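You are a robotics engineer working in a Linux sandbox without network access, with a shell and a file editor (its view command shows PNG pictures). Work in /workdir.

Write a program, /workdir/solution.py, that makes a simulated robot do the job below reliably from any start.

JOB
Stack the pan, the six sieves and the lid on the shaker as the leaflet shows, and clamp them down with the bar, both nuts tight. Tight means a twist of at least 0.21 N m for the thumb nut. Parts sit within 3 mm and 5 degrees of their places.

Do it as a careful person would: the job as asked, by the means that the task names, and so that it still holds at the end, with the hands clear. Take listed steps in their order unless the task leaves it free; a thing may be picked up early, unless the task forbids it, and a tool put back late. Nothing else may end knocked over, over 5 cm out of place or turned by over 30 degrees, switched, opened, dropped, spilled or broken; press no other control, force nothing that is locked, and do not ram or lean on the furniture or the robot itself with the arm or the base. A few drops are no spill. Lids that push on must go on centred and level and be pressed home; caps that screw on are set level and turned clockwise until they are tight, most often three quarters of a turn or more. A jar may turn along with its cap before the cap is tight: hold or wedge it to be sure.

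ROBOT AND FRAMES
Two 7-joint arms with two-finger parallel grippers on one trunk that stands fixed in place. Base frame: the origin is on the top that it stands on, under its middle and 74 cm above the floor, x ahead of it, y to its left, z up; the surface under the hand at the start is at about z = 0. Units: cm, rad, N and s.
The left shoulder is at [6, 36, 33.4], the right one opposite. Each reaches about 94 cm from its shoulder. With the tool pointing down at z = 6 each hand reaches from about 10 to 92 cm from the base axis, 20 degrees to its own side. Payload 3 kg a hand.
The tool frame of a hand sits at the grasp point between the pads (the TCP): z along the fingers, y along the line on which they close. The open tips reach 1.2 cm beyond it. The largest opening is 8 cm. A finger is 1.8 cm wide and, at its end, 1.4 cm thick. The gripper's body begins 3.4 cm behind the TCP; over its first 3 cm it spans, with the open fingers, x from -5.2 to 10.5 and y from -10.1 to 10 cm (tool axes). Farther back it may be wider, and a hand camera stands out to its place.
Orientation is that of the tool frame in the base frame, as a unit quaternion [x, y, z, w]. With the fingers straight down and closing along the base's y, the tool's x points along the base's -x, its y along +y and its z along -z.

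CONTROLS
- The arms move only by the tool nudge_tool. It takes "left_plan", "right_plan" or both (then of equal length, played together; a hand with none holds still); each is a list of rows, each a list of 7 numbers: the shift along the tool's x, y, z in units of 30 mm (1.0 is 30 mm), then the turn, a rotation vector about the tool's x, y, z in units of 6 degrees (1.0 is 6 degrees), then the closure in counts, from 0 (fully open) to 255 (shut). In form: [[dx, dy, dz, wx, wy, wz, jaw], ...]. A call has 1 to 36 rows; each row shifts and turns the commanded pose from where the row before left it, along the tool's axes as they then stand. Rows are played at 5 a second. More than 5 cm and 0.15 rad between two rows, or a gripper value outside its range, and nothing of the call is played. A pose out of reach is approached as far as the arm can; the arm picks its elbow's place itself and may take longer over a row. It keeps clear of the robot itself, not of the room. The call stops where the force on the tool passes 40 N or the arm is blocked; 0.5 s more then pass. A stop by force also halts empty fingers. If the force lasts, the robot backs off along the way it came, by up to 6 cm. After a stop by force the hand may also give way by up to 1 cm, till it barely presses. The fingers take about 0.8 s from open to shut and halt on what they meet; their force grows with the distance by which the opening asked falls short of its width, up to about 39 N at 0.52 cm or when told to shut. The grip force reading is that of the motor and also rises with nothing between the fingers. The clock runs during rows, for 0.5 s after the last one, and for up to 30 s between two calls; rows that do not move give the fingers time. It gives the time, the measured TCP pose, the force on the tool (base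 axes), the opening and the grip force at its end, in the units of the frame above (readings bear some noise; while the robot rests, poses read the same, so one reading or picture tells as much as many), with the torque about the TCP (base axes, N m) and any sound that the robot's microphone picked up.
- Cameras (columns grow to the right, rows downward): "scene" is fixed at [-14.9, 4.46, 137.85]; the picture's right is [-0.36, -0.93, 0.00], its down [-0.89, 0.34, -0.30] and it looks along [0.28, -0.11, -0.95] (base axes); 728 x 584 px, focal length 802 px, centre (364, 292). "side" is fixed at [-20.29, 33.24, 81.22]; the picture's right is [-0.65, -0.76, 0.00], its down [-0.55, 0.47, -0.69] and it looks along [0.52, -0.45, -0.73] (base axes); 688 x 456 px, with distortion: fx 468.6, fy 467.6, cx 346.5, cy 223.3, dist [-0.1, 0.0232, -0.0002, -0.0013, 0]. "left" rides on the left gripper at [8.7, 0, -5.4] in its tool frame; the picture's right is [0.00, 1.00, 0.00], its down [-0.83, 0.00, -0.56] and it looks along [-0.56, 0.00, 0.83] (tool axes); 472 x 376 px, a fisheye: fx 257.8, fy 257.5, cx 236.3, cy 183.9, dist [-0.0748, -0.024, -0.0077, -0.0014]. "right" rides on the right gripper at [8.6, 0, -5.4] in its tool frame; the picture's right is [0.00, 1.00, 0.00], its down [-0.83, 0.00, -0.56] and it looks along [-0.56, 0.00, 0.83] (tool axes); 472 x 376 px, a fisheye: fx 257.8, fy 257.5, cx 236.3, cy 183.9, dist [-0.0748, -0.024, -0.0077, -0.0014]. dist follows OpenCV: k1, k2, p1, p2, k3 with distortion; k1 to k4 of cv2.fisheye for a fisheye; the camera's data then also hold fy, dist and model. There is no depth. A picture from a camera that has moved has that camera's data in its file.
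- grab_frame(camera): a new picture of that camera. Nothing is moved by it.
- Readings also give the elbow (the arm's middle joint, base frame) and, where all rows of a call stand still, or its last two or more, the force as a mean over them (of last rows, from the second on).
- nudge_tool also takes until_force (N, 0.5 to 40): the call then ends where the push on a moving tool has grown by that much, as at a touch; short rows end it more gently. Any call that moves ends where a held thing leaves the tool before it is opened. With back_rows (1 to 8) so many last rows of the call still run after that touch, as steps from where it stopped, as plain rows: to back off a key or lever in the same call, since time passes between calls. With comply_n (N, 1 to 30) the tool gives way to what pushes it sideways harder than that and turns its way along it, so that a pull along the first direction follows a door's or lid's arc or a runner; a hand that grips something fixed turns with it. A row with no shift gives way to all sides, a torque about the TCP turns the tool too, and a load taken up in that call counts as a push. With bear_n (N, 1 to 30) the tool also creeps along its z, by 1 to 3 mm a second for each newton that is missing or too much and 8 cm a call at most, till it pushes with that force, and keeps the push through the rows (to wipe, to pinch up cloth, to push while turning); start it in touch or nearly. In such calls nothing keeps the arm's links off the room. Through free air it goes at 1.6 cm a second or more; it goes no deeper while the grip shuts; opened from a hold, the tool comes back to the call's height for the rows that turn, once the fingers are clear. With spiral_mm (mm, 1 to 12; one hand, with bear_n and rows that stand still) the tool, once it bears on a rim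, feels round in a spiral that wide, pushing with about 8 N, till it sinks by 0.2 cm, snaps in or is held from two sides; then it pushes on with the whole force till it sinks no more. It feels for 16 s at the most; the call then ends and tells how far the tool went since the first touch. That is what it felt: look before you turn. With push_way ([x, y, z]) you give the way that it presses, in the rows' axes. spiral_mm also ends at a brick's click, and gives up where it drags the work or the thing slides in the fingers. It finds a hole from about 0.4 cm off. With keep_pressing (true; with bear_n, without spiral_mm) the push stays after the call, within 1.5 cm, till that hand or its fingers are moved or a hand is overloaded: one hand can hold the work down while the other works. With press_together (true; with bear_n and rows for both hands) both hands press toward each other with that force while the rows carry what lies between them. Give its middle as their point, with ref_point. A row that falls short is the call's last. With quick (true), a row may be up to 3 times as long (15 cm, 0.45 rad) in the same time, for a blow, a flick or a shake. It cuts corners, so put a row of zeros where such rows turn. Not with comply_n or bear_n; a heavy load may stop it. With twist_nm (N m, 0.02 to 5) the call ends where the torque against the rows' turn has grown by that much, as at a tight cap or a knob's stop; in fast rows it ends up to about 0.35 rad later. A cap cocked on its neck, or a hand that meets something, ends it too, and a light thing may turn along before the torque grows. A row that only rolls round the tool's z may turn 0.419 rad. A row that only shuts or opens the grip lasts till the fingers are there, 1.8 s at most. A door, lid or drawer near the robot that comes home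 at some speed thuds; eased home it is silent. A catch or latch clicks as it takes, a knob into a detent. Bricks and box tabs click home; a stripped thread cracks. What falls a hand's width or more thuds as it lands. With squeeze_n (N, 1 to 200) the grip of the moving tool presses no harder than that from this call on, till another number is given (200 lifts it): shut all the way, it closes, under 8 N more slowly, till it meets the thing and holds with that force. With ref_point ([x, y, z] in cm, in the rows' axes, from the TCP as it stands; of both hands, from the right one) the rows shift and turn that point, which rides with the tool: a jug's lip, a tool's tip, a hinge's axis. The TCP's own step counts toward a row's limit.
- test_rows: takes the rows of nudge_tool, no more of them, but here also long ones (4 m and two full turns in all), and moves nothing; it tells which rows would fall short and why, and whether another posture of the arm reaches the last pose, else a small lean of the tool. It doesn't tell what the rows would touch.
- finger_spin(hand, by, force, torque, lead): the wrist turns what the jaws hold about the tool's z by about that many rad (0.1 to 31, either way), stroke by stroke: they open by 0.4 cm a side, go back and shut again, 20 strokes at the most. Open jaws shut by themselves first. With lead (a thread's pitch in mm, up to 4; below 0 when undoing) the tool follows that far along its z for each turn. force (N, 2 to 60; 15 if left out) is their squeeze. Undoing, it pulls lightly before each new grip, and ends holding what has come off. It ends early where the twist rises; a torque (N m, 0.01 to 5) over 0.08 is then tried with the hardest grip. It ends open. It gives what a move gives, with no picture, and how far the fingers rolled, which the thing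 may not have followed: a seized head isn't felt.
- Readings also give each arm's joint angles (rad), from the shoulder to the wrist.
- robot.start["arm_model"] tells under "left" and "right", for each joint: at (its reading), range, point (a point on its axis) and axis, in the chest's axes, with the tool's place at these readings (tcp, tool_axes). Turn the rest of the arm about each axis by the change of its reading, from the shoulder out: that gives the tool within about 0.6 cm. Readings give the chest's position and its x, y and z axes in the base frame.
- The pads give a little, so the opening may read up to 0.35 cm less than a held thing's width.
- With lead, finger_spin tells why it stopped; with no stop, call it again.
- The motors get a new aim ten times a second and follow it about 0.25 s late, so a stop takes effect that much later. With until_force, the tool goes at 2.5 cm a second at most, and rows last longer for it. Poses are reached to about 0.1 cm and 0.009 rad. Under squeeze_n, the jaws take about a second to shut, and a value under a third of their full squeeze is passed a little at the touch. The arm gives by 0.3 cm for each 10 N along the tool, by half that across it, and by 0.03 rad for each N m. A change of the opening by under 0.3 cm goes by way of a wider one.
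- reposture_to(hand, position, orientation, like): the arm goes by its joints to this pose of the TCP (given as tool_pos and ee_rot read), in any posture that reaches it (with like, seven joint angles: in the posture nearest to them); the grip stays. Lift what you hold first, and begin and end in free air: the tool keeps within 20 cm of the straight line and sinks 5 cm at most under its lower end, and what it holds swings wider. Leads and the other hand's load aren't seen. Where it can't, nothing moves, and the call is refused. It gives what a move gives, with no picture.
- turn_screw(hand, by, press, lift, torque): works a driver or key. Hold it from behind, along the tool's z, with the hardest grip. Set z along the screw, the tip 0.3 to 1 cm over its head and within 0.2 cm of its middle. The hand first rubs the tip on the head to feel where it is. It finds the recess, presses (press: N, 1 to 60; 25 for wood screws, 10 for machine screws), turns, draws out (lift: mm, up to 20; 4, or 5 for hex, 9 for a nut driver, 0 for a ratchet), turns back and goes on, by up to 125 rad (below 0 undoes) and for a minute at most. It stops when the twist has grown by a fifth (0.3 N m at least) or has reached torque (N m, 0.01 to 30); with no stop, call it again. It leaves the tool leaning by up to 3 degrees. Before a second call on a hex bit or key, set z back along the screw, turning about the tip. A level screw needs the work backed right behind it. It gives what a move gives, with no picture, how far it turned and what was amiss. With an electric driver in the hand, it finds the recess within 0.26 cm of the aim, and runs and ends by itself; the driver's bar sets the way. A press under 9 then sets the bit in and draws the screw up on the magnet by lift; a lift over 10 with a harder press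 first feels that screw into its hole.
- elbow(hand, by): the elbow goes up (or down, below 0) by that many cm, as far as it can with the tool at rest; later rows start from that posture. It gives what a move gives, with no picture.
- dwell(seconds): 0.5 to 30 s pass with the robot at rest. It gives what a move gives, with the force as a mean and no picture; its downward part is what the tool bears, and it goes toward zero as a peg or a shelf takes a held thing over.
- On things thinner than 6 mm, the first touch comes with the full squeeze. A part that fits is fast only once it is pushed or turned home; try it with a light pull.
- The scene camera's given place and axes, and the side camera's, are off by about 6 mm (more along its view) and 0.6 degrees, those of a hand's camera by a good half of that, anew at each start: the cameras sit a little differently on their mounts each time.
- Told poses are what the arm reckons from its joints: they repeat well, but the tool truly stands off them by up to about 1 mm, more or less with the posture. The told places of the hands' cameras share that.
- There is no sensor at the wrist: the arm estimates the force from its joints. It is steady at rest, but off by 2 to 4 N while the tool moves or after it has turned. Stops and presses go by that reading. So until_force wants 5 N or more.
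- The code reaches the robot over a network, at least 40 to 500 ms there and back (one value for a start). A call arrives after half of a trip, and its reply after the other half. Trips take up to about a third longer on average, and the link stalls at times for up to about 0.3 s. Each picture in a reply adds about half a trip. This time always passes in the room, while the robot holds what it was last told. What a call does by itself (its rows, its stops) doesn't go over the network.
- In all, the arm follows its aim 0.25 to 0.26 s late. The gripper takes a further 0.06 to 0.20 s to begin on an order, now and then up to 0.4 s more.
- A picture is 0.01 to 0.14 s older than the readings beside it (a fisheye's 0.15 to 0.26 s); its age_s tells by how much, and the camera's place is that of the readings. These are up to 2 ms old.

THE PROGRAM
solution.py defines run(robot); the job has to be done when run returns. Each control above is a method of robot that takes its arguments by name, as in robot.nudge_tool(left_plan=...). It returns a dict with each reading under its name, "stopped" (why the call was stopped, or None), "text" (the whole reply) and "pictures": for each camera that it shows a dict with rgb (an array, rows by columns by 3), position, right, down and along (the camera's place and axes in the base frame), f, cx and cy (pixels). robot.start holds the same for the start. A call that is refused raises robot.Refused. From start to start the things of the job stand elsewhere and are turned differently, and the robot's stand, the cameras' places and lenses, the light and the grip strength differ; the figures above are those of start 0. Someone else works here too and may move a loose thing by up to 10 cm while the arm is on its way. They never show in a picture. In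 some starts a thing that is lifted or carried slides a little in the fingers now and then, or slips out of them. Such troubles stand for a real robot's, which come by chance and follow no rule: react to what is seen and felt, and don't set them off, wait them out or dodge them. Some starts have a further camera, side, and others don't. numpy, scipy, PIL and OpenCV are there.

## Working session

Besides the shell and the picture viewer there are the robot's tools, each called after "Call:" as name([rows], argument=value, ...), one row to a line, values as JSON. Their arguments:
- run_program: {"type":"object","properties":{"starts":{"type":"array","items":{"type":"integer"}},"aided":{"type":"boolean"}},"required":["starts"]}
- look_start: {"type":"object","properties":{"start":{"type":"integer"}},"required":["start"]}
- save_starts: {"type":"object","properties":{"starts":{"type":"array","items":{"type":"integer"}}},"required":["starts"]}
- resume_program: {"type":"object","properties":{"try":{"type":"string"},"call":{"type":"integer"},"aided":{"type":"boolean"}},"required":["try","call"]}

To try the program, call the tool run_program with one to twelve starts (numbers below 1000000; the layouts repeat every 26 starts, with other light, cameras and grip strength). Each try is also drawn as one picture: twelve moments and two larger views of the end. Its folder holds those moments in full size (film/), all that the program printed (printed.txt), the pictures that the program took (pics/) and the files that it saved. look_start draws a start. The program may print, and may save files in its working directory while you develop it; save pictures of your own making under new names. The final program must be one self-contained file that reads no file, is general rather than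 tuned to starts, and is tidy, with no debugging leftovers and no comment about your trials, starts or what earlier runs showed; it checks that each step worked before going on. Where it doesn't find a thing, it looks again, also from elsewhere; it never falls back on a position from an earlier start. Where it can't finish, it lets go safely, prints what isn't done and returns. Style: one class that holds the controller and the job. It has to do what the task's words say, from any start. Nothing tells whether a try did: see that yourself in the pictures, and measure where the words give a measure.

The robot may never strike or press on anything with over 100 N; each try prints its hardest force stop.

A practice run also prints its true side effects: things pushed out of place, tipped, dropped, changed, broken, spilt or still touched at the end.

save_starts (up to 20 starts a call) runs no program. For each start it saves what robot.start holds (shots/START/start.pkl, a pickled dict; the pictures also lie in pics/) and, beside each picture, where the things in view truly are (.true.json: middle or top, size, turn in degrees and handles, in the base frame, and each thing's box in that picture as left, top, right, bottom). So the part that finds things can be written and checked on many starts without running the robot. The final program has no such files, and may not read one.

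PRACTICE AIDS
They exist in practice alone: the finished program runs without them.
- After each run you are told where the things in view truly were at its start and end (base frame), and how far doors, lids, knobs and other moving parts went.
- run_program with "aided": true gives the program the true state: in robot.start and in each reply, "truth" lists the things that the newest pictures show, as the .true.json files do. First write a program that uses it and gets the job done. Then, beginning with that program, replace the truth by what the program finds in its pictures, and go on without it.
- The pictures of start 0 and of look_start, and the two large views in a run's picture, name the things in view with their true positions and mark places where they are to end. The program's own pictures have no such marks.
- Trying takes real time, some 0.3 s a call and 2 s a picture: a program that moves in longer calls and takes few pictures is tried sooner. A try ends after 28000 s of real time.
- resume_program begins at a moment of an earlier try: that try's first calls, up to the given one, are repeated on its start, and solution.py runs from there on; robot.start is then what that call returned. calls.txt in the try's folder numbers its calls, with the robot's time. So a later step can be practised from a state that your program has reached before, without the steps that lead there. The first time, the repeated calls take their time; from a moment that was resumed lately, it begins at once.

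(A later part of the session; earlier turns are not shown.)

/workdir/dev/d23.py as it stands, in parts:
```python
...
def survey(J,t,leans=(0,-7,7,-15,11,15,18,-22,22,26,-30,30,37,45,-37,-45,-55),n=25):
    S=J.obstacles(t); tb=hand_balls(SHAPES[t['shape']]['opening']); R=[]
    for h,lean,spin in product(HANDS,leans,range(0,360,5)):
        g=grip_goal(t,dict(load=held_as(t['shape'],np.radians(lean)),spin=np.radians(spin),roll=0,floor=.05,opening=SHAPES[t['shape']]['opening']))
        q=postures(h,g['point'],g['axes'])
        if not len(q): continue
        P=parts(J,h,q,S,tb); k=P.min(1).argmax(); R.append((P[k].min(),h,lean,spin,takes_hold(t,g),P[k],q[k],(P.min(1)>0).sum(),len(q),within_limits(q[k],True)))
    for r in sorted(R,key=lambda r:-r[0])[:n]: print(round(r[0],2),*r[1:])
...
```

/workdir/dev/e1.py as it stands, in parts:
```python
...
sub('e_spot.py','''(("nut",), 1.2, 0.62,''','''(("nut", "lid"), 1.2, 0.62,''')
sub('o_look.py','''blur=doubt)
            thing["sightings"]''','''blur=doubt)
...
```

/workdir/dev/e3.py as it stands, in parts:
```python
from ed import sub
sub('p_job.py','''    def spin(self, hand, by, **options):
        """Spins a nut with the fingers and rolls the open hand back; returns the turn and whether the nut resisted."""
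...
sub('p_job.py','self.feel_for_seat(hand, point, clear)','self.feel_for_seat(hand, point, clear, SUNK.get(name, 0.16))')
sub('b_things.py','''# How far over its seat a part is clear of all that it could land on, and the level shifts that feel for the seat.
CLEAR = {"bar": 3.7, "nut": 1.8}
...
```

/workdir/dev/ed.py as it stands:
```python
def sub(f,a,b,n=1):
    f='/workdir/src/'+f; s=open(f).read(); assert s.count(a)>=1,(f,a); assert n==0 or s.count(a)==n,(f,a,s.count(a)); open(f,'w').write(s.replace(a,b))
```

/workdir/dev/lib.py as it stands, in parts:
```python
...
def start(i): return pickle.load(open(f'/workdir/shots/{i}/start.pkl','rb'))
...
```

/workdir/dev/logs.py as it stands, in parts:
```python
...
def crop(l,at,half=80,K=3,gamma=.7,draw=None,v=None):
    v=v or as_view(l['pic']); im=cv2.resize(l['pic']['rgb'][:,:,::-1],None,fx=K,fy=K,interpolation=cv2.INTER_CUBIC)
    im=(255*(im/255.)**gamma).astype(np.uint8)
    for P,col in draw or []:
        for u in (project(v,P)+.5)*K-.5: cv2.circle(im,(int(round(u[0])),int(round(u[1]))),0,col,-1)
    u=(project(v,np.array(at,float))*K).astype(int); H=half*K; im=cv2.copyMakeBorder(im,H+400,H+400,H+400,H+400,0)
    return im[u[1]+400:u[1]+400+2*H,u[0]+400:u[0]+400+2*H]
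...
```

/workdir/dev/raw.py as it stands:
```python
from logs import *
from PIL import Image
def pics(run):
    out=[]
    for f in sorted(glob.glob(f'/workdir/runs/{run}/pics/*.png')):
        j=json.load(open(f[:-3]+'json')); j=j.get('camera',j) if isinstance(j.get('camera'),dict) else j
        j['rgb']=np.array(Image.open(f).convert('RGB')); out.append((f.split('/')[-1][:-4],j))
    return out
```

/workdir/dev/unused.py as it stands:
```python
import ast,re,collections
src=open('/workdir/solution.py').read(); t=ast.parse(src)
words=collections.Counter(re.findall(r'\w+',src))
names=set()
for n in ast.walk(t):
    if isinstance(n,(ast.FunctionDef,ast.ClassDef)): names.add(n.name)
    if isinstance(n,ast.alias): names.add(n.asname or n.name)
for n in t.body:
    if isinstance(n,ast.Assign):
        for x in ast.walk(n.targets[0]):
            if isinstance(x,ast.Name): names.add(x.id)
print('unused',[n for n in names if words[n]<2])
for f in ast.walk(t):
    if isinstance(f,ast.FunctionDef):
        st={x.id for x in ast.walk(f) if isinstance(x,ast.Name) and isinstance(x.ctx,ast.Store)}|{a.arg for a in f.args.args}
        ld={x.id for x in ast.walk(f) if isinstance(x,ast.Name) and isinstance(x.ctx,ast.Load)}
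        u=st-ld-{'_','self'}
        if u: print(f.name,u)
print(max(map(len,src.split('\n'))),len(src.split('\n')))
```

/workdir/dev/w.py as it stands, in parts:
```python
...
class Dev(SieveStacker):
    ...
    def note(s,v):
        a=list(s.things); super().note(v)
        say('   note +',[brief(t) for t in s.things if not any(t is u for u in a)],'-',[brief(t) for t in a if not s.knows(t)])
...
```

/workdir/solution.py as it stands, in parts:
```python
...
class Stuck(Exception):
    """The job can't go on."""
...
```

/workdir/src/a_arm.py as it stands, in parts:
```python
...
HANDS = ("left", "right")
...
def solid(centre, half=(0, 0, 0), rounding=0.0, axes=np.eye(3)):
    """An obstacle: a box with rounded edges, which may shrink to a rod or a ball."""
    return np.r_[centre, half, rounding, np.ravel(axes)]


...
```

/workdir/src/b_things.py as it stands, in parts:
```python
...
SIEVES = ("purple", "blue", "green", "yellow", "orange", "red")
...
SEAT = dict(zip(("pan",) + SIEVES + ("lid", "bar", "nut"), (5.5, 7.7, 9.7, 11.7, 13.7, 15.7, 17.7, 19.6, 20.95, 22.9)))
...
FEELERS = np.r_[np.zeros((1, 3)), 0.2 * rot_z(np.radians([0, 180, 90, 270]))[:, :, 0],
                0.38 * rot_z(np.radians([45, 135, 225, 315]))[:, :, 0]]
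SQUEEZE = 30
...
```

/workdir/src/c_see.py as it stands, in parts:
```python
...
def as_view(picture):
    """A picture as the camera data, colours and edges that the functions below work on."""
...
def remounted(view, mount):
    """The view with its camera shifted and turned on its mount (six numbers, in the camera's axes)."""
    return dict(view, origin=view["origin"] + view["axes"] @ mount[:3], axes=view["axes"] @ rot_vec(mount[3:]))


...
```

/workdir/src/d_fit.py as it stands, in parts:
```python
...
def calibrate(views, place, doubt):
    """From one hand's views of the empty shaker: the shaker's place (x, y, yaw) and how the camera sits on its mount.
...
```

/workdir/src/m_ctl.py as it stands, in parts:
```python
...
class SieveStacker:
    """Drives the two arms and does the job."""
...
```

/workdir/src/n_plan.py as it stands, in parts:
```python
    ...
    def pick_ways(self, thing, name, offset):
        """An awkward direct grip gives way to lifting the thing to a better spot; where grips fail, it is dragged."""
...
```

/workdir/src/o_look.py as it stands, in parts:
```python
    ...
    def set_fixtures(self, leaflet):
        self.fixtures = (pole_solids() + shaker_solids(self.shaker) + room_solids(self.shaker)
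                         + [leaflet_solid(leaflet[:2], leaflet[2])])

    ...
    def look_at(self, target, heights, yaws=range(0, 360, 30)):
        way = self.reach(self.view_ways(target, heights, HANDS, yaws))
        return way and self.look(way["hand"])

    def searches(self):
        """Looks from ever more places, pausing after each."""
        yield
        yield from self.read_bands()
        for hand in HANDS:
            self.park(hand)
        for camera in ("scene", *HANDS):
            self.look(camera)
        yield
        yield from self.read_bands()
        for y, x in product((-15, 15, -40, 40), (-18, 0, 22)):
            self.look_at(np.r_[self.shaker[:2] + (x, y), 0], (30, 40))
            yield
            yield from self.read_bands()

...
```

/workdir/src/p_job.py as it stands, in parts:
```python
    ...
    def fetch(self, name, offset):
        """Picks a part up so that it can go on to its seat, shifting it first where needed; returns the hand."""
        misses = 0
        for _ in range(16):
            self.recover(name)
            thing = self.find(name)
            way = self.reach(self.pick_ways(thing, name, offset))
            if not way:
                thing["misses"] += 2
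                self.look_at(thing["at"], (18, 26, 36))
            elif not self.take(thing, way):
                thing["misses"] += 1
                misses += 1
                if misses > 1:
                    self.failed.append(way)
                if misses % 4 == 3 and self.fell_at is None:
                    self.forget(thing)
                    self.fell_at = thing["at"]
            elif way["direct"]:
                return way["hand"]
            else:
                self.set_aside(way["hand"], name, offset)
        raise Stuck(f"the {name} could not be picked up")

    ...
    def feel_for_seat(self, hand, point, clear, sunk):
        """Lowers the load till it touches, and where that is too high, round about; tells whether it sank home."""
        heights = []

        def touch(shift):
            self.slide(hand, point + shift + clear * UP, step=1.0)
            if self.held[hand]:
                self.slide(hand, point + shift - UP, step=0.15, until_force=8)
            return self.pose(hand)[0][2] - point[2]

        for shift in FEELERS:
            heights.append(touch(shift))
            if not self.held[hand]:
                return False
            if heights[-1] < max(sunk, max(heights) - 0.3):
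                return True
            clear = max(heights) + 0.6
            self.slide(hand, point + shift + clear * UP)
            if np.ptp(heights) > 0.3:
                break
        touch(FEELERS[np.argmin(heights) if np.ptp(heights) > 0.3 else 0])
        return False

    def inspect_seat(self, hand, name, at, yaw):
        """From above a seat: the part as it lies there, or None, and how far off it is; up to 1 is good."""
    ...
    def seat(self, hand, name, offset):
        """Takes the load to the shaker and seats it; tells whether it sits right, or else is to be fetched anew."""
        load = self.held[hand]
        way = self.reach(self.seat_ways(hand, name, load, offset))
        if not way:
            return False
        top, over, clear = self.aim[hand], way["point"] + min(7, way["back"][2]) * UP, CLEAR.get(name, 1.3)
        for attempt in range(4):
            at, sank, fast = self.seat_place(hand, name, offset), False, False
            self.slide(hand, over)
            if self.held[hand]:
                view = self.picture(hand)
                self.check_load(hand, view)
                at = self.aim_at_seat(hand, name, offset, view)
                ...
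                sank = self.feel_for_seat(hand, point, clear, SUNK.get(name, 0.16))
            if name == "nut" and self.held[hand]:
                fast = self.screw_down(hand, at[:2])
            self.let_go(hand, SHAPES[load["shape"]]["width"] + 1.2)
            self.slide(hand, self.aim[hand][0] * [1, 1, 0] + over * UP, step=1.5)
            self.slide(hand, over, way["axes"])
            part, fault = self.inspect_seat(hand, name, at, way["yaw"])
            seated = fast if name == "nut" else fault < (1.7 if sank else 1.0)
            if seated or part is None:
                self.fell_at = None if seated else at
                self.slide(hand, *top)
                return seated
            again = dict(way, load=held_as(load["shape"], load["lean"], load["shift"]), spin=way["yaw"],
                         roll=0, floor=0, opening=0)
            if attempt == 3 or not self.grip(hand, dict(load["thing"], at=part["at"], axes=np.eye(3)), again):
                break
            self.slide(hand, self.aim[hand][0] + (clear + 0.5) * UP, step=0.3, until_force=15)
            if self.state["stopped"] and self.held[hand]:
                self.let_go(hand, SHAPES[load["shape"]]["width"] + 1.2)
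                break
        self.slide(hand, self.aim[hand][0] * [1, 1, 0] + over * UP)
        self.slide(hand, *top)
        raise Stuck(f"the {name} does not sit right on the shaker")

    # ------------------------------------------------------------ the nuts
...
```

View /workdir/v/b.png

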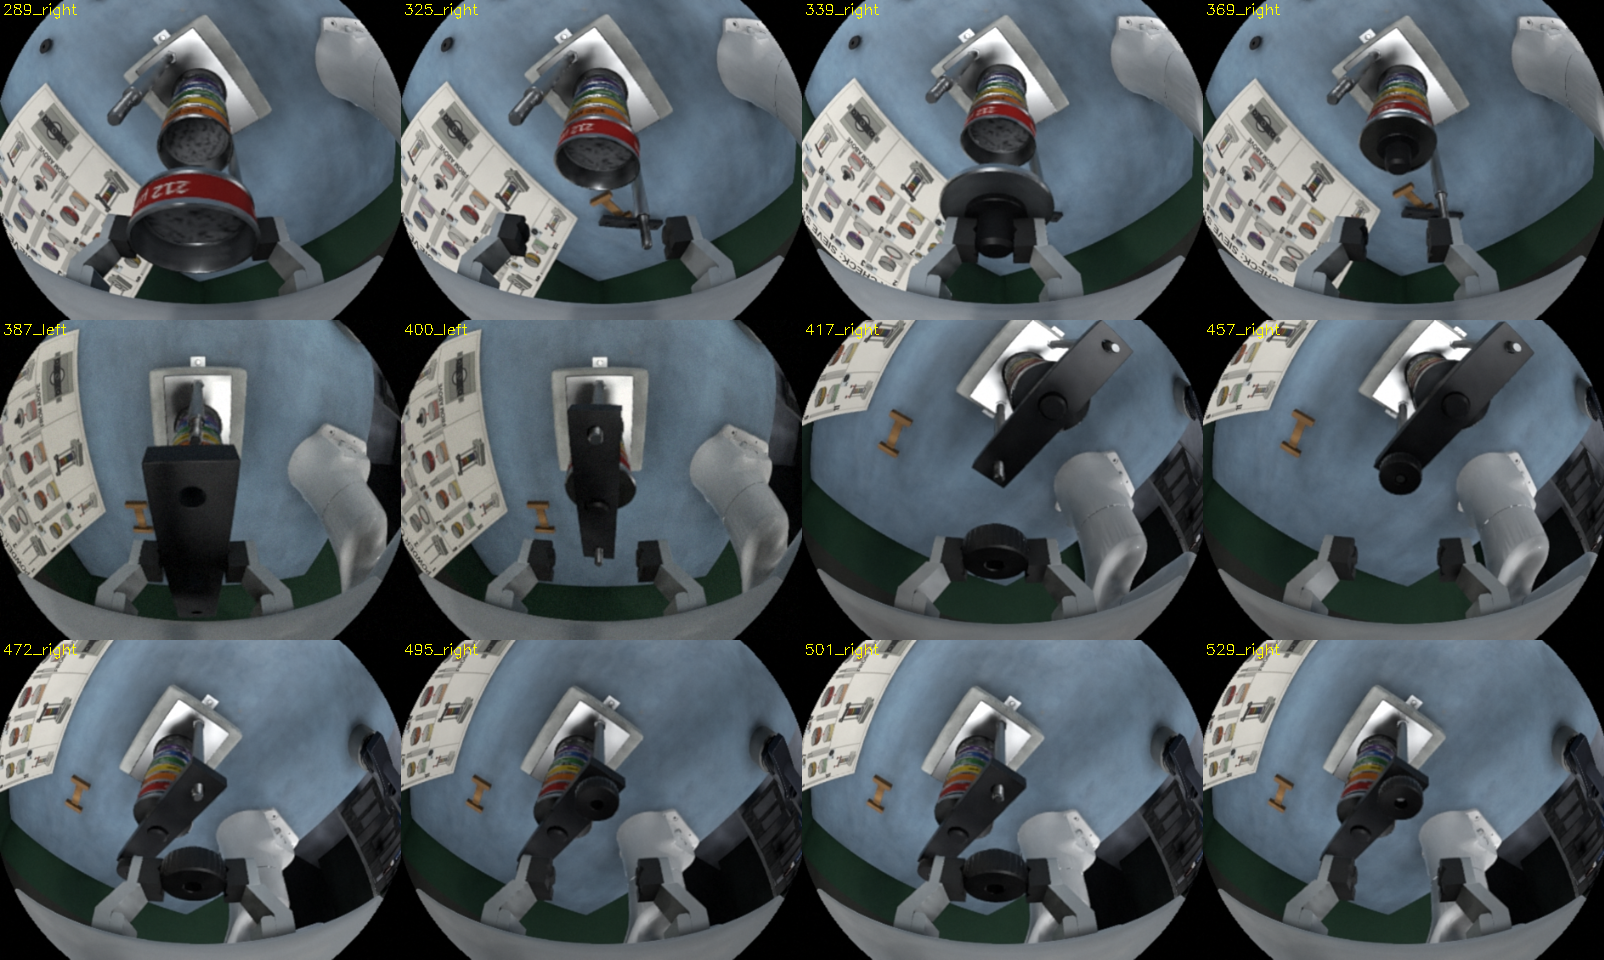

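```bash
cd /workdir/dev; cat > d38.py <<'E'
from raw import *
import sys
class FR: pass
def mk(shk):
    r=FR(); r.start=start(0); J=SieveStacker(r); J.shaker=np.array(shk); return J
if sys.argv[1]=='0':
    P=pics('054_start233'); J=mk([26,1.5,0.]); J.set_fixtures(np.array([47,3.5,0]))
    for h in HANDS:
        vs=[as_view(p) for n,p in P if h in n and 0<int(n[:3])<=(22 if h=='left' else 45)]
        _,J.mounts[h],m=calibrate(vs,J.shaker,1.0); print(h,J.mounts[h],m)
    J.mounts['scene'][:3]=np.array([.25,.25,0])@as_view(dict(P)['004_scene'])['axes']
    for n,p in P:
        k=int(n[:3])
        if k==0 or k>315: continue
        v=remounted(as_view(p),J.mounts[n[4:]]); v['arms']=[solid((6,y,0),(0,0,12),8.) for y in (36,-36)]
        a=list(J.things); J.note(v)
        near=[(t['name'],t['shape'],t['at'][:2].round(1).tolist()) for t in J.things if np.linalg.norm(t['at'][:2]-[36.1,-10.3])<13 ]
        if near!=globals().get('last'): print(n,near,flush=True)
        last=near
    J.placed=['pan',*SIEVES]; lid=[t for t in J.things if t['name']=='lid'][0]
    print(len(list(islice(J.pick_ways(lid,'lid',0.),10))))
else:
    P=pics('054_start203'); J=mk([31,26.5,0.]); D=dict(P)
    vs=[as_view(p) for n,p in P if 'right' in n and 0<int(n[:3])<=53]
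    pl,J.mounts['right'],m=calibrate(vs,J.shaker,1.0); print(pl,J.mounts['right'],m)
    for n,name in (('274_right','orange'),('325_right','red'),('369_right','lid')):
        v=remounted(as_view(D[n]),J.mounts['right']); J.picture=lambda h:v
        at=np.r_[pl[:2],SEAT[name]]; f,fault=J.inspect_seat('right',name,at,0.)
        print(n,f and (f['at']-at,f['axes'][:,2],f['match']),fault)
    ims=[crop(dict(pic=D[n]),[31,26.5,20],half=70,K=3) for n in ('325_right','369_right','387_left','400_left')]
    cv2.imwrite('/workdir/v/b.png',np.hstack(ims))
E
(python d38.py 0 > o0.txt 2>&1 & python d38.py 1 > o1.txt 2>&1; wait); cat o0.txt o1.txt | cut -c1-260; sed -n '262,345p' ../runs/054_start203/calls.txt | awk '{printf "%s:%s:%s ",$1,$2,substr($4,1,3)}'
```

```text
left [ 0.35  0.13 -0.32 -0.    0.01 -0.  ] 6
right [-0.02 -0.42  0.56 -0.   -0.   -0.01] 6
004_scene [(None, 'sieve', [39.2, -1.0]), ('lid', 'lid', [36.2, -10.4])]
008_left [('purple', 'sieve', [39.4, -0.9]), ('lid', 'lid', [36.2, -10.4])]
012_left [('purple', 'sieve', [39.3, -0.8]), ('lid', 'lid', [36.2, -10.2])]
014_left [('purple', 'sieve', [39.3, -0.9]), ('lid', 'lid', [36.3, -10.2])]
016_left [('purple', 'sieve', [39.2, -0.6]), ('lid', 'lid', [36.3, -10.2])]
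020_left [('purple', 'sieve', [39.5, -1.0]), ('lid', 'lid', [36.3, -10.4])]
030_right [('purple', 'sieve', [39.5, -1.0]), ('lid', 'lid', [36.2, -10.3])]
033_right [('purple', 'sieve', [39.4, -0.8]), ('lid', 'lid', [36.4, -10.3])]
035_right [('purple', 'sieve', [39.4, -0.7]), ('lid', 'lid', [36.4, -10.2])]
038_right [('purple', 'sieve', [39.2, -0.8]), ('lid', 'lid', [36.4, -10.2])]
043_right [('purple', 'sieve', [39.2, -0.8]), ('lid', 'lid', [36.4, -10.3])]
045_right [('purple', 'sieve', [39.2, -0.8]), ('lid', 'lid', [36.3, -10.3])]
054_left [('purple', 'sieve', [39.4, -1.0]), ('lid', 'lid', [36.3, -10.3])]
056_left [('purple', 'sieve', [39.4, -1.0]), ('lid', 'lid', [36.4, -10.3])]
066_left [('purple', 'sieve', [39.4, -1.0]), ('lid', 'lid', [36.2, -10.4])]
075_left [('purple', 'sieve', [39.4, -1.0]), ('lid', 'lid', [36.2, -10.3])]
087_right [('purple', 'sieve', [39.9, 1.1]), ('lid', 'lid', [36.2, -10.3])]
091_right [('lid', 'lid', [36.3, -10.4])]
094_right [('lid', 'lid', [36.2, -10.5])]
101_left [('lid', 'lid', [36.3, -10.1])]
103_left [('lid', 'lid', [36.2, -10.1])]
130_left [('lid', 'lid', [36.4, -10.3])]
133_scene [('lid', 'lid', [36.2, -10.4])]
182_left [('lid', 'lid', [36.3, -10.4])]
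191_left [('lid', 'lid', [36.4, -10.3])]
258_right [('lid', 'lid', [36.3, -10.3])]
266_right [('lid', 'lid', [36.2, -10.4]), (None, 'sieve', [40.3, -22.5])]
269_right [('orange', 'sieve', [40.0, -22.5])]
289_right [('lid', 'lid', [36.0, -10.5])]
291_right [('lid', 'lid', [36.0, -10.5]), ('bar', 'bar', [36.8, -9.0])]
311_right [('lid', 'lid', [36.2, -10.3]), ('bar', 'bar', [36.8, -9.0])]
0
[30.99 26.59 -0.  ] [ 0.51  0.74  0.    0.01 -0.   -0.01] 5
274_right (array([0.57, 0.56, 0.14]), array([0.  , 0.02, 1.  ]), 0.7980601693920238) 2.2786179772056983
325_right (array([0.12, 0.09, 0.07]), array([-0.  , -0.03,  1.  ]), 0.5066131320678471) 0.4733148370214764
369_right (array([0.25, 0.17, 0.05]), array([-0.  ,  0.02,  1.  ]), 0.5150367563902403) 0.8542126230989899
262:470.2:nud 263:470.9:nud 264:471.7:nud 265:473.9:nud 266:474.7:nud 267:475.4:nud 268:477.6:nud 269:478.4:nud 270:479.1:nud 271:481.7:nud 272:482.4:nud 273:483.2:nud 274:485.7:nud 275:486.4:nud 276:487.1:nud 277:489.4:nud 278:490.1:nud 279:490.9:nud 280:493.2:nud 281:493.9:nud 282:494.6:nud 283:496.9:nud 284:497.9:nud 285:499.4:nud 286:500.2:nud 287:500.2:gra 288:501.3:nud 289:504.2:rep 290:506.2:nud 291:506.2:gra 292:510.4:nud 293:510.4:gra 294:513.7:nud 295:515.8:nud 296:517.6:nud 297:518.9:nud 298:521.0:nud 299:523.5:rep 300:524.3:nud 301:524.3:gra 302:525.5:nud 303:526.2:nud 304:528.2:nud 305:529.0:nud 306:529.7:nud 307:532.1:nud 308:532.9:nud 309:533.6:nud 310:535.9:nud 311:536.6:nud 312:537.4:nud 313:539.5:nud 314:540.3:nud 315:541.0:nud 316:543.2:nud 317:543.9:nud 318:544.7:nud 319:547.1:nud 320:547.9:nud 321:548.6:nud 322:551.1:nud 323:552.1:nud 324:552.8:nud 325:555.7:nud 326:556.7:nud 327:558.2:nud 328:559.0:nud 329:559.0:gra 330:559.9:nud 331:563.0:rep 332:565.5:rep 333:568.4:rep 334:570.3:nud 335:570.4:gra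 336:574.4:nud 337:574.5:gra 338:577.7:nud 339:579.7:nud 340:581.0:nud 341:582.4:nud 342:584.1:nud 343:586.9:rep 344:589.7:rep 345:590.5:nud 
```

View /workdir/v/b.png

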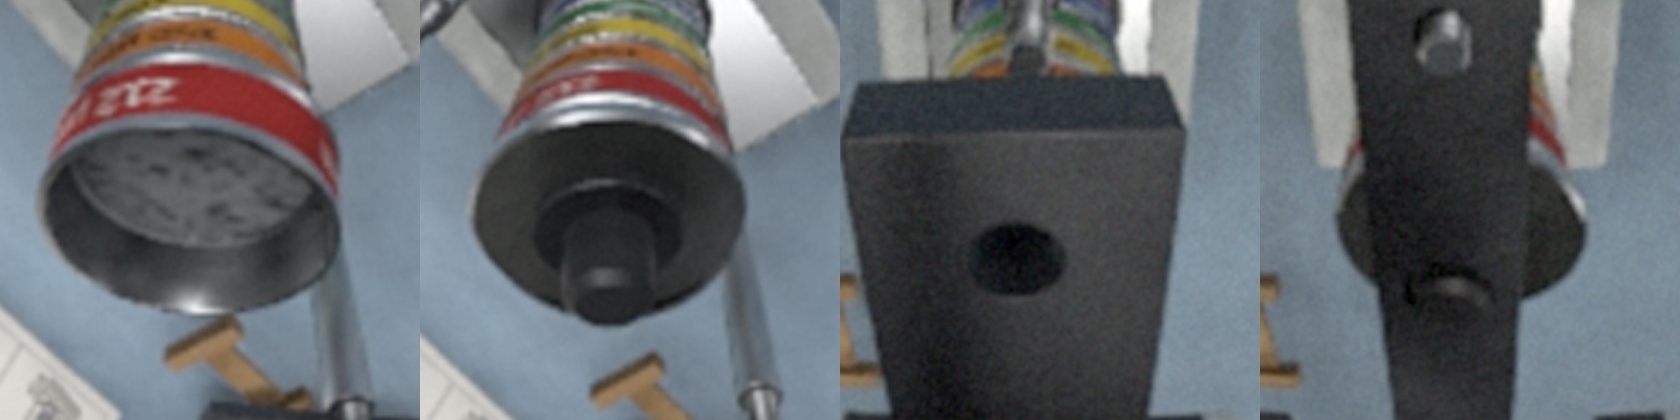

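```bash
cd /workdir/dev; cat > e4.py <<'E'
from ed import sub
sub('p_job.py','''                self.look_at(thing["at"], (18, 26, 36))
''','''                self.survey(thing)
''')
sub('o_look.py','''    def searches(self):
''','''    def survey(self, thing):
        """Forgets what was seldom seen next to a thing, and looks at the place anew from three sides."""
        self.things = [other for other in self.things
                       if other is thing or other["sightings"] > 6 or np.linalg.norm(other["at"] - thing["at"]) > 15]
        for yaw in (0, 120, 240):
            self.look_at(thing["at"], (18, 26, 36), range(yaw, yaw + 120, 30))

    def searches(self):
''')
sub('p_job.py','''        touch(FEELERS[np.argmin(heights) if np.ptp(heights) > 0.3 else 0])
        return False
''','''        return touch(FEELERS[np.argmin(heights) if np.ptp(heights) > 0.3 else 0]) < sunk
''')
sub('p_job.py','''            if seated or part is None:
''','''            if part is None or (seated and (sank or fast or attempt)):
''')
sub('p_job.py','''        raise Stuck(f"the {name} does not sit right on the shaker")
''','''        if not seated:
            raise Stuck(f"the {name} does not sit right on the shaker")
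        return True
''')
sub('p_job.py','''        """Takes the load to the shaker and seats it; tells whether it sits right, or else is to be fetched anew."""
''','''        """Takes the load to the shaker and seats it; tells whether it sits right, or else is to be fetched anew.

        A part that looks wrong, or that was not felt to sink in the first time, is gripped and lowered again.
        """
''')
sub('b_things.py','[45, 135, 225, 315]','[45, 135, 225, 315, 0, 90, 180, 270]')
E
python e4.py; cd ..; ./mk.sh; python dev/unused.py; diff clean_054.py.txt solution.py; cd dev; cat > d39.py <<'E'
from raw import *
class FR: pass
r=FR(); r.start=start(0); J=SieveStacker(r); J.shaker=np.array([26,1.5,0.]); J.set_fixtures(np.array([47,3.5,0])); J.placed=['pan',*SIEVES]
D=dict(pics('054_start233')); J.mounts['right']=np.array([-.02,-.42,.56,0,0,-.007])
def vw(n):
    v=remounted(as_view(D[n]),J.mounts['right']); v['arms']=[]; return v
J.note(vw('289_right')); lid=[t for t in J.things if t['name']=='lid'][0]
J.things.append(dict(lid,name='bar',shape='bar',at=np.array([36.8,-9,0]),sightings=2))
print(len(list(islice(J.pick_ways(lid,'lid',0.),5))))
it=iter(('311_right','330_right','332_right')); J.look_at=lambda *a: J.note(vw(next(it)))
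J.survey(lid); print([(t['name'],t['at'].round(1)) for t in J.things], len(list(islice(J.pick_ways(lid,'lid',0.),5))))
E
python d39.py; cd ..; cp solution.py clean_055.py.txt
```

```text
unused ['__init__']
127 1749
247c247
<                 0.38 * rot_z(np.radians([45, 135, 225, 315]))[:, :, 0]]
---
>                 0.38 * rot_z(np.radians([45, 135, 225, 315, 0, 90, 180, 270]))[:, :, 0]]
1328a1329,1335
>     def survey(self, thing):
>         """Forgets what was seldom seen next to a thing, and looks at the place anew from three sides."""
>         self.things = [other for other in self.things
>                        if other is thing or other["sightings"] > 6 or np.linalg.norm(other["at"] - thing["at"]) > 15]
>         for yaw in (0, 120, 240):
>             self.look_at(thing["at"], (18, 26, 36), range(yaw, yaw + 120, 30))
> 
1555c1562
<                 self.look_at(thing["at"], (18, 26, 36))
---
>                 self.survey(thing)
1603,1604c1610
<         touch(FEELERS[np.argmin(heights) if np.ptp(heights) > 0.3 else 0])
<         return False
---
>         return touch(FEELERS[np.argmin(heights) if np.ptp(heights) > 0.3 else 0]) < sunk
1620c1626,1629
<         """Takes the load to the shaker and seats it; tells whether it sits right, or else is to be fetched anew."""
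---
>         """Takes the load to the shaker and seats it; tells whether it sits right, or else is to be fetched anew.
> 
>         A part that looks wrong, or that was not felt to sink in the first time, is gripped and lowered again.
>         """
1643c1652
<             if seated or part is None:
---
>             if part is None or (seated and (sank or fast or attempt)):
1657c1666,1668
<         raise Stuck(f"the {name} does not sit right on the shaker")
---
>         if not seated:
>             raise Stuck(f"the {name} does not sit right on the shaker")
>         return True
5
[('lid', array([ 36.2, -10.5,   0. ])), ('tin', array([ 59.5, -43.5,   0. ])), ('nut', array([ 21.8, -33.2,   0. ])), ('nut', array([ 22.2, -20.5,   0. ])), ('rest', array([31.5, 31.2,  0. ]))] 5
```

```bash
cd /workdir; cmp solution.py clean_055.py.txt && echo same; python3 -c "import ast;ast.parse(open('solution.py').read());print('ok')"; wc -l solution.py
```

```text
same
ok
1748 solution.py
```

Call:
run_program(starts=[229,259,230,226,221,223,208,212,216,220])

```text
start 229: the program ran to its end; ended at 1056 s after 395 calls; force stops 0; side effects: none; picture: runs/055_start229/film.png
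truly, at the start (base frame, cm): catch pan middle [15.6, 22.0, 1.4], turned 100.0 degrees; purple sieve middle [36.9, 43.3, 1.3], turned -175.0 degrees; blue sieve middle [11.4, 58.0, 1.3], turned 20.0 degrees; green sieve middle [30.7, 9.3, 1.3], turned -110.0 degrees; yellow sieve middle [46.4, 36.5, 1.3], turned -93.0 degrees; orange sieve middle [24.5, 42.1, 1.3], turned -38.0 degrees; red sieve middle [46.4, 15.8, 1.3], turned -42.0 degrees; sieve lid middle [32.0, -8.1, 1.6], turned -34.0 degrees; clamp bar middle [43.1, 55.9, 1.8], turned 125.0 degrees; thumb nut middle [32.9, 1.9, 0.9], turned 165.0 degrees; thumb nut middle [46.9, 0.5, 0.9], turned 143.0 degrees; leaflet middle [62.4, 27.2, 13.3], turned -91.0 degrees; bar rest middle [44.6, 49.7, 0.7], turned -89.0 degrees; iron powder tin middle [65.0, -18.5, 4.5], turned -96.0 degrees
truly, at the end (base frame, cm): catch pan middle [31.0, 26.5, 6.8], turned -79.0 degrees; purple sieve middle [31.0, 26.5, 8.9], turned 125.0 degrees; blue sieve middle [31.0, 26.5, 10.9], turned -56.0 degrees; green sieve middle [31.1, 26.5, 12.9], turned -59.0 degrees; yellow sieve middle [31.0, 26.6, 14.9], turned -19.0 degrees; orange sieve middle [31.1, 26.5, 16.9], turned 111.0 degrees; red sieve middle [31.0, 26.5, 18.9], turned -51.0 degrees; sieve lid middle [31.0, 26.5, 21.2], turned -13.0 degrees; clamp bar middle [30.9, 26.6, 21.5], turned -90.0 degrees; thumb nut middle [31.0, 32.7, 23.0], turned 150.0 degrees; thumb nut middle [31.0, 20.3, 23.0], turned 77.0 degrees
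The stack is built and clamped.

start 259: the program ran to its end; ended at 1120 s after 461 calls; force stops 0; side effects: none; picture: runs/055_start259/film.png
truly, at the start (base frame, cm): catch pan middle [21.0, -12.7, 1.4], turned -78.0 degrees; purple sieve middle [39.2, -0.9, 1.3], turned 169.0 degrees; blue sieve middle [10.8, 15.2, 1.3], turned 160.0 degrees; green sieve middle [13.4, -25.1, 1.3], turned -16.0 degrees; yellow sieve middle [21.7, 19.7, 1.3], turned -51.0 degrees; orange sieve middle [11.8, -1.5, 1.3], turned -146.0 degrees; red sieve middle [40.3, -37.0, 1.3], turned 143.0 degrees; sieve lid middle [36.1, -10.3, 1.6], turned 51.0 degrees; clamp bar middle [28.3, 41.7, 1.4], turned -88.0 degrees; thumb nut middle [21.4, -32.9, 0.9], turned -103.0 degrees; thumb nut middle [22.3, -20.2, 0.9], turned -125.0 degrees; iron powder tin middle [60.0, -43.5, 4.5], turned -96.0 degrees; leaflet middle [56.5, 3.3, 13.3], turned -90.0 degrees
truly, at the end (base frame, cm): catch pan middle [26.0, 1.5, 6.8], turned -58.0 degrees; purple sieve middle [26.0, 1.4, 8.9], turned 109.0 degrees; blue sieve middle [26.0, 1.4, 10.9], turned 78.0 degrees; green sieve middle [26.0, 1.3, 12.9], turned -5.0 degrees; yellow sieve middle [25.9, 1.3, 14.9], turned -132.0 degrees; orange sieve middle [25.9, 1.4, 16.9], turned -98.0 degrees; red sieve middle [25.9, 1.4, 18.9], turned -89.0 degrees; sieve lid middle [26.0, 1.4, 21.2], turned 72.0 degrees; clamp bar middle [26.0, 1.4, 21.5], turned -90.0 degrees; thumb nut middle [26.0, -4.7, 23.0], turned -37.0 degrees; thumb nut middle [26.0, 7.7, 23.0], turned -160.0 degrees
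The stack is built and clamped.

start 230: the program ran to its end; ended at 1298 s after 487 calls; force stops 0; side effects: none; picture: runs/055_start230/film.png
truly, at the start (base frame, cm): catch pan middle [31.0, 13.0, 1.4], turned -7.0 degrees; purple sieve middle [34.8, 46.4, 1.3], turned -31.0 degrees; blue sieve middle [10.4, 62.3, 1.3], turned 179.0 degrees; green sieve middle [15.6, 21.7, 1.3], turned 66.0 degrees; yellow sieve middle [18.7, 61.7, 1.3], turned -81.0 degrees; orange sieve middle [11.4, 48.6, 1.3], turned -134.0 degrees; red sieve middle [46.0, 4.3, 1.3], turned 17.0 degrees; sieve lid middle [25.9, 1.1, 1.6], turned 144.0 degrees; clamp bar middle [44.7, 66.6, 1.5], turned 46.0 degrees; thumb nut middle [39.1, 33.2, 0.9], turned -77.0 degrees; thumb nut middle [36.8, 26.2, 0.9], turned -52.0 degrees; leaflet middle [56.9, 31.5, 13.3], turned -90.0 degrees; iron powder tin middle [60.0, -13.5, 4.5], turned -96.0 degrees
truly, at the end (base frame, cm): catch pan middle [26.0, 31.6, 6.8], turned -101.0 degrees; purple sieve middle [26.0, 31.6, 8.9], turned -60.0 degrees; blue sieve middle [26.0, 31.6, 10.9], turned 45.0 degrees; green sieve middle [26.0, 31.6, 12.9], turned 2.0 degrees; yellow sieve middle [26.0, 31.5, 14.9], turned -125.0 degrees; orange sieve middle [26.0, 31.6, 16.9], turned 170.0 degrees; red sieve middle [26.0, 31.6, 18.9], turned 68.0 degrees; sieve lid middle [26.0, 31.6, 21.1], turned -134.0 degrees; clamp bar middle [26.0, 31.6, 21.5], turned -89.0 degrees; thumb nut middle [26.0, 37.7, 23.0], turned 159.0 degrees; thumb nut middle [26.0, 25.3, 23.0], turned -29.0 degrees
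The stack is built and clamped.

start 226: the program ran to its end; ended at 752 s after 376 calls; force stops 0; side effects: sv is still touched; picture: runs/055_start226/film.png
truly, at the start (base frame, cm): catch pan middle [21.3, -1.7, 1.4], turned -115.0 degrees; purple sieve middle [29.3, 35.8, 1.3], turned -97.0 degrees; blue sieve middle [16.4, 19.5, 1.3], turned -149.0 degrees; green sieve middle [20.6, -11.4, 1.3], turned 75.0 degrees; yellow sieve middle [50.8, 49.4, 1.3], turned -85.0 degrees; orange sieve middle [27.3, 50.5, 1.3], turned 129.0 degrees; red sieve middle [35.0, 1.7, 1.3], turned 34.0 degrees; sieve lid middle [37.9, -10.1, 1.6], turned -44.0 degrees; clamp bar middle [43.5, 15.9, 0.6], turned -77.0 degrees; thumb nut middle [48.6, -17.6, 0.9], turned 62.0 degrees; thumb nut middle [25.1, -21.8, 0.9], turned -19.0 degrees; leaflet middle [61.2, 16.2, 13.3], turned -86.0 degrees; bar rest middle [43.0, 40.0, 0.7], turned -90.0 degrees
truly, at the end (base frame, cm): catch pan middle [31.0, 16.4, 6.9], turned -167.0 degrees; purple sieve middle [31.0, 16.4, 9.0], turned -129.0 degrees; blue sieve middle [30.9, 16.3, 11.2], turned -159.0 degrees; green sieve middle [20.1, -35.9, 71.5], turned 0.0 degrees; yellow sieve middle [31.0, 16.5, 13.2], turned -96.0 degrees; orange sieve middle [31.2, 16.5, 15.4], turned 32.0 degrees; red sieve middle [48.2, 16.7, 1.3], turned 57.0 degrees; sieve lid middle [37.9, -10.1, 1.6], turned -44.0 degrees; clamp bar middle [43.5, 15.9, 0.6], turned -77.0 degrees; thumb nut middle [48.6, -17.6, 0.9], turned 62.0 degrees; thumb nut middle [25.1, -21.8, 0.9], turned -19.0 degrees
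The sieve slipped out of the right hand.
Stopped: the red does not sit right on the shaker. Not done: red, lid, bar, nut, nut.

start 221: the program ran to its end; ended at 1159 s after 445 calls; force stops 0; side effects: none; picture: runs/055_start221/film.png
truly, at the start (base frame, cm): catch pan middle [32.5, -21.0, 1.4], turned 61.0 degrees; purple sieve middle [16.8, 22.0, 1.3], turned 84.0 degrees; blue sieve middle [43.6, 56.2, 1.3], turned -149.0 degrees; green sieve middle [11.3, -6.2, 1.3], turned 84.0 degrees; yellow sieve middle [20.3, 58.6, 1.3], turned -7.0 degrees; orange sieve middle [30.5, 42.1, 1.3], turned -24.0 degrees; red sieve middle [14.5, 10.1, 1.3], turned -126.0 degrees; sieve lid middle [27.4, -5.7, 1.6], turned 50.0 degrees; clamp bar middle [48.4, 35.4, 0.6], turned -89.0 degrees; thumb nut middle [48.8, -17.4, 0.9], turned -132.0 degrees; thumb nut middle [21.9, -15.2, 0.9], turned 49.0 degrees; leaflet middle [62.0, 14.3, 13.3], turned -91.0 degrees; bar rest middle [43.0, 40.0, 0.7], turned -90.0 degrees
truly, at the end (base frame, cm): catch pan middle [31.0, 16.4, 6.8], turned 156.0 degrees; purple sieve middle [31.0, 16.4, 8.9], turned 35.0 degrees; blue sieve middle [31.0, 16.5, 10.9], turned 113.0 degrees; green sieve middle [30.9, 16.6, 12.9], turned -150.0 degrees; yellow sieve middle [30.9, 16.6, 14.9], turned -158.0 degrees; orange sieve middle [30.9, 16.5, 16.9], turned -45.0 degrees; red sieve middle [31.0, 16.5, 18.9], turned -166.0 degrees; sieve lid middle [30.9, 16.4, 21.2], turned 56.0 degrees; clamp bar middle [31.0, 16.5, 21.5], turned -90.0 degrees; thumb nut middle [31.0, 10.3, 23.0], turned -6.0 degrees; thumb nut middle [31.0, 22.7, 23.0], turned 90.0 degrees
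The pan slipped out of the left hand.
The stack is built and clamped.

start 223: the program ran to its end; ended at 1080 s after 389 calls; force stops 0; side effects: none; picture: runs/055_start223/film.png
truly, at the start (base frame, cm): catch pan middle [37.8, 15.9, 1.4], turned 64.0 degrees; purple sieve middle [15.1, 48.6, 1.3], turned 119.0 degrees; blue sieve middle [11.6, 73.2, 1.3], turned -28.0 degrees; green sieve middle [55.5, 16.7, 1.3], turned 116.0 degrees; yellow sieve middle [37.0, 80.6, 1.3], turned 127.0 degrees; orange sieve middle [20.5, 59.7, 1.3], turned -154.0 degrees; red sieve middle [26.4, 33.9, 1.3], turned -126.0 degrees; sieve lid middle [15.3, 16.0, 1.6], turned -82.0 degrees; clamp bar middle [34.7, 66.0, 0.6], turned 116.0 degrees; thumb nut middle [44.7, 44.3, 0.9], turned 27.0 degrees; thumb nut middle [42.3, 32.8, 0.9], turned -131.0 degrees; iron powder tin middle [65.0, 1.5, 4.5], turned -96.0 degrees; bronze powder tin middle [66.0, -9.0, 4.5], turned -81.0 degrees
truly, at the end (base frame, cm): catch pan middle [31.0, 46.6, 6.8], turned 79.0 degrees; purple sieve middle [31.0, 46.5, 8.9], turned 175.0 degrees; blue sieve middle [31.0, 46.5, 10.9], turned -88.0 degrees; green sieve middle [31.0, 46.5, 12.9], turned 81.0 degrees; yellow sieve middle [31.0, 46.5, 14.9], turned -77.0 degrees; orange sieve middle [30.9, 46.5, 16.9], turned 117.0 degrees; red sieve middle [30.9, 46.5, 18.9], turned 35.0 degrees; sieve lid middle [31.0, 46.5, 21.1], turned -37.0 degrees; clamp bar middle [30.9, 46.6, 21.6], turned 90.0 degrees; thumb nut middle [31.0, 40.3, 23.0], turned -86.0 degrees; thumb nut middle [31.0, 52.7, 23.0], turned -98.0 degrees
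The stack is built and clamped.

start 208: the program ran to its end; ended at 1166 s after 453 calls; force stops 0; side effects: none; picture: runs/055_start208/film.png
truly, at the start (base frame, cm): catch pan middle [32.6, -46.8, 1.4], turned -172.0 degrees; purple sieve middle [17.5, -12.7, 1.3], turned -68.0 degrees; blue sieve middle [20.3, 15.0, 1.3], turned -123.0 degrees; green sieve middle [21.5, -46.0, 1.3], turned -158.0 degrees; yellow sieve middle [45.4, -12.8, 1.3], turned 29.0 degrees; orange sieve middle [32.2, 19.5, 1.3], turned -123.0 degrees; red sieve middle [27.7, -27.1, 1.3], turned -140.0 degrees; sieve lid middle [45.6, -23.9, 1.6], turned 29.0 degrees; clamp bar middle [39.6, 6.9, 0.6], turned -14.0 degrees; thumb nut middle [17.4, -30.1, 0.9], turned 142.0 degrees; thumb nut middle [57.3, -34.3, 0.9], turned 40.0 degrees; leaflet middle [61.9, -7.8, 13.3], turned -91.0 degrees; iron powder tin middle [65.0, -53.5, 4.5], turned -96.0 degrees; bronze powder tin middle [66.0, -64.0, 4.5], turned -81.0 degrees
truly, at the end (base frame, cm): catch pan middle [31.0, -8.5, 6.8], turned -16.0 degrees; purple sieve middle [31.0, -8.6, 8.9], turned -122.0 degrees; blue sieve middle [31.0, -8.6, 10.9], turned -152.0 degrees; green sieve middle [31.1, -8.6, 12.9], turned 143.0 degrees; yellow sieve middle [31.1, -8.6, 14.9], turned -30.0 degrees; orange sieve middle [31.0, -8.5, 16.9], turned -147.0 degrees; red sieve middle [31.0, -8.4, 18.9], turned -131.0 degrees; sieve lid middle [31.0, -8.5, 21.1], turned 83.0 degrees; clamp bar middle [31.1, -8.5, 21.5], turned -90.0 degrees; thumb nut middle [31.0, -14.7, 23.0], turned 91.0 degrees; thumb nut middle [31.0, -2.3, 23.0], turned 164.0 degrees
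The stack is built and clamped.

start 212: the program ran to its end; ended at 1039 s after 374 calls; force stops 0; side effects: none; picture: runs/055_start212/film.png
truly, at the start (base frame, cm): catch pan middle [40.5, -22.8, 1.4], turned -67.0 degrees; purple sieve middle [17.9, 8.7, 1.3], turned 122.0 degrees; blue sieve middle [45.6, 5.3, 1.3], turned 78.0 degrees; green sieve middle [18.1, -25.4, 1.3], turned 36.0 degrees; yellow sieve middle [29.5, 22.2, 1.3], turned 144.0 degrees; orange sieve middle [7.2, 13.5, 1.3], turned -2.0 degrees; red sieve middle [29.5, -20.6, 1.3], turned 49.0 degrees; sieve lid middle [40.0, -40.1, 1.6], turned -123.0 degrees; clamp bar middle [49.7, 29.1, 0.6], turned -7.0 degrees; thumb nut middle [22.8, -32.7, 0.9], turned 2.0 degrees; thumb nut middle [52.6, -29.9, 0.9], turned 125.0 degrees; leaflet middle [61.9, -3.5, 13.3], turned -90.0 degrees
truly, at the end (base frame, cm): catch pan middle [31.0, -3.6, 6.8], turned 18.0 degrees; purple sieve middle [31.0, -3.5, 8.9], turned 177.0 degrees; blue sieve middle [31.1, -3.5, 10.9], turned 39.0 degrees; green sieve middle [31.1, -3.5, 12.9], turned 102.0 degrees; yellow sieve middle [31.1, -3.5, 14.9], turned 167.0 degrees; orange sieve middle [31.0, -3.6, 16.9], turned -69.0 degrees; red sieve middle [31.1, -3.6, 18.9], turned 43.0 degrees; sieve lid middle [31.0, -3.6, 21.1], turned -40.0 degrees; clamp bar middle [31.0, -3.6, 21.5], turned -90.0 degrees; thumb nut middle [31.0, -9.7, 23.0], turned -98.0 degrees; thumb nut middle [31.0, 2.7, 23.0], turned 64.0 degrees
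The nut slipped out of the left hand.
The stack is built and clamped.

start 216: the program ran to its end; ended at 1087 s after 400 calls; force stops 0; side effects: none; picture: runs/055_start216/film.png
truly, at the start (base frame, cm): catch pan middle [25.5, -31.7, 1.4], turned 167.0 degrees; purple sieve middle [20.7, -2.9, 1.3], turned -10.0 degrees; blue sieve middle [19.8, 13.3, 1.3], turned 79.0 degrees; green sieve middle [19.8, -19.6, 1.3], turned -156.0 degrees; yellow sieve middle [48.3, 37.0, 1.3], turned 142.0 degrees; orange sieve middle [43.7, 4.9, 1.3], turned -9.0 degrees; red sieve middle [45.4, -12.7, 1.3], turned 80.0 degrees; sieve lid middle [44.9, -25.6, 1.6], turned -170.0 degrees; clamp bar middle [35.0, 27.4, 1.5], turned 142.0 degrees; thumb nut middle [41.7, -2.7, 0.9], turned -90.0 degrees; thumb nut middle [34.7, -13.1, 0.9], turned -140.0 degrees; leaflet middle [60.8, 7.0, 13.3], turned -90.0 degrees
truly, at the end (base frame, cm): catch pan middle [31.0, 6.5, 6.8], turned 152.0 degrees; purple sieve middle [31.1, 6.5, 8.9], turned -64.0 degrees; blue sieve middle [31.1, 6.5, 10.9], turned 132.0 degrees; green sieve middle [31.1, 6.5, 12.9], turned -90.0 degrees; yellow sieve middle [31.1, 6.5, 14.9], turned 114.0 degrees; orange sieve middle [31.2, 6.5, 16.9], turned 45.0 degrees; red sieve middle [31.2, 6.5, 18.9], turned -61.0 degrees; sieve lid middle [31.2, 6.4, 21.2], turned 145.0 degrees; clamp bar middle [31.1, 6.5, 21.5], turned 90.0 degrees; thumb nut middle [31.0, 12.7, 23.0], turned -127.0 degrees; thumb nut middle [31.0, 0.3, 23.0], turned 130.0 degrees
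The lid slipped out of the left hand.
The nut slipped out of the right hand.
The stack is built and clamped.

start 220: the program ran to its end; ended at 996 s after 420 calls; force stops 0; side effects: none; picture: runs/055_start220/film.png
truly, at the start (base frame, cm): catch pan middle [26.1, -20.2, 1.4], turned 173.0 degrees; purple sieve middle [39.8, 1.5, 1.3], turned 155.0 degrees; blue sieve middle [12.9, 3.1, 1.3], turned -114.0 degrees; green sieve middle [25.1, -9.7, 1.3], turned -85.0 degrees; yellow sieve middle [41.4, 46.1, 1.3], turned 61.0 degrees; orange sieve middle [20.7, 25.3, 1.3], turned -179.0 degrees; red sieve middle [36.6, -11.1, 1.3], turned 111.0 degrees; sieve lid middle [15.9, -24.1, 1.6], turned 134.0 degrees; clamp bar middle [28.6, 35.1, 1.3], turned 175.0 degrees; thumb nut middle [33.3, -23.4, 0.9], turned -9.0 degrees; thumb nut middle [44.4, -21.8, 0.9], turned 130.0 degrees; leaflet middle [56.9, 6.5, 13.3], turned -90.0 degrees; bar rest middle [38.0, 30.0, 0.7], turned -90.0 degrees
truly, at the end (base frame, cm): catch pan middle [26.1, 6.5, 6.8], turned -98.0 degrees; purple sieve middle [26.1, 6.5, 8.9], turned 142.0 degrees; blue sieve middle [26.1, 6.6, 10.9], turned 75.0 degrees; green sieve middle [26.1, 6.5, 12.9], turned -136.0 degrees; yellow sieve middle [26.1, 6.6, 14.9], turned -22.0 degrees; orange sieve middle [26.2, 6.6, 16.9], turned 32.0 degrees; red sieve middle [26.1, 6.6, 18.9], turned 83.0 degrees; sieve lid middle [26.1, 6.5, 21.2], turned 134.0 degrees; clamp bar middle [26.1, 6.4, 21.5], turned 90.0 degrees; thumb nut middle [26.0, 12.7, 23.0], turned 102.0 degrees; thumb nut middle [26.0, 0.3, 23.0], turned 5.0 degrees
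The sieve slipped out of the left hand.
The stack is built and clamped.
```

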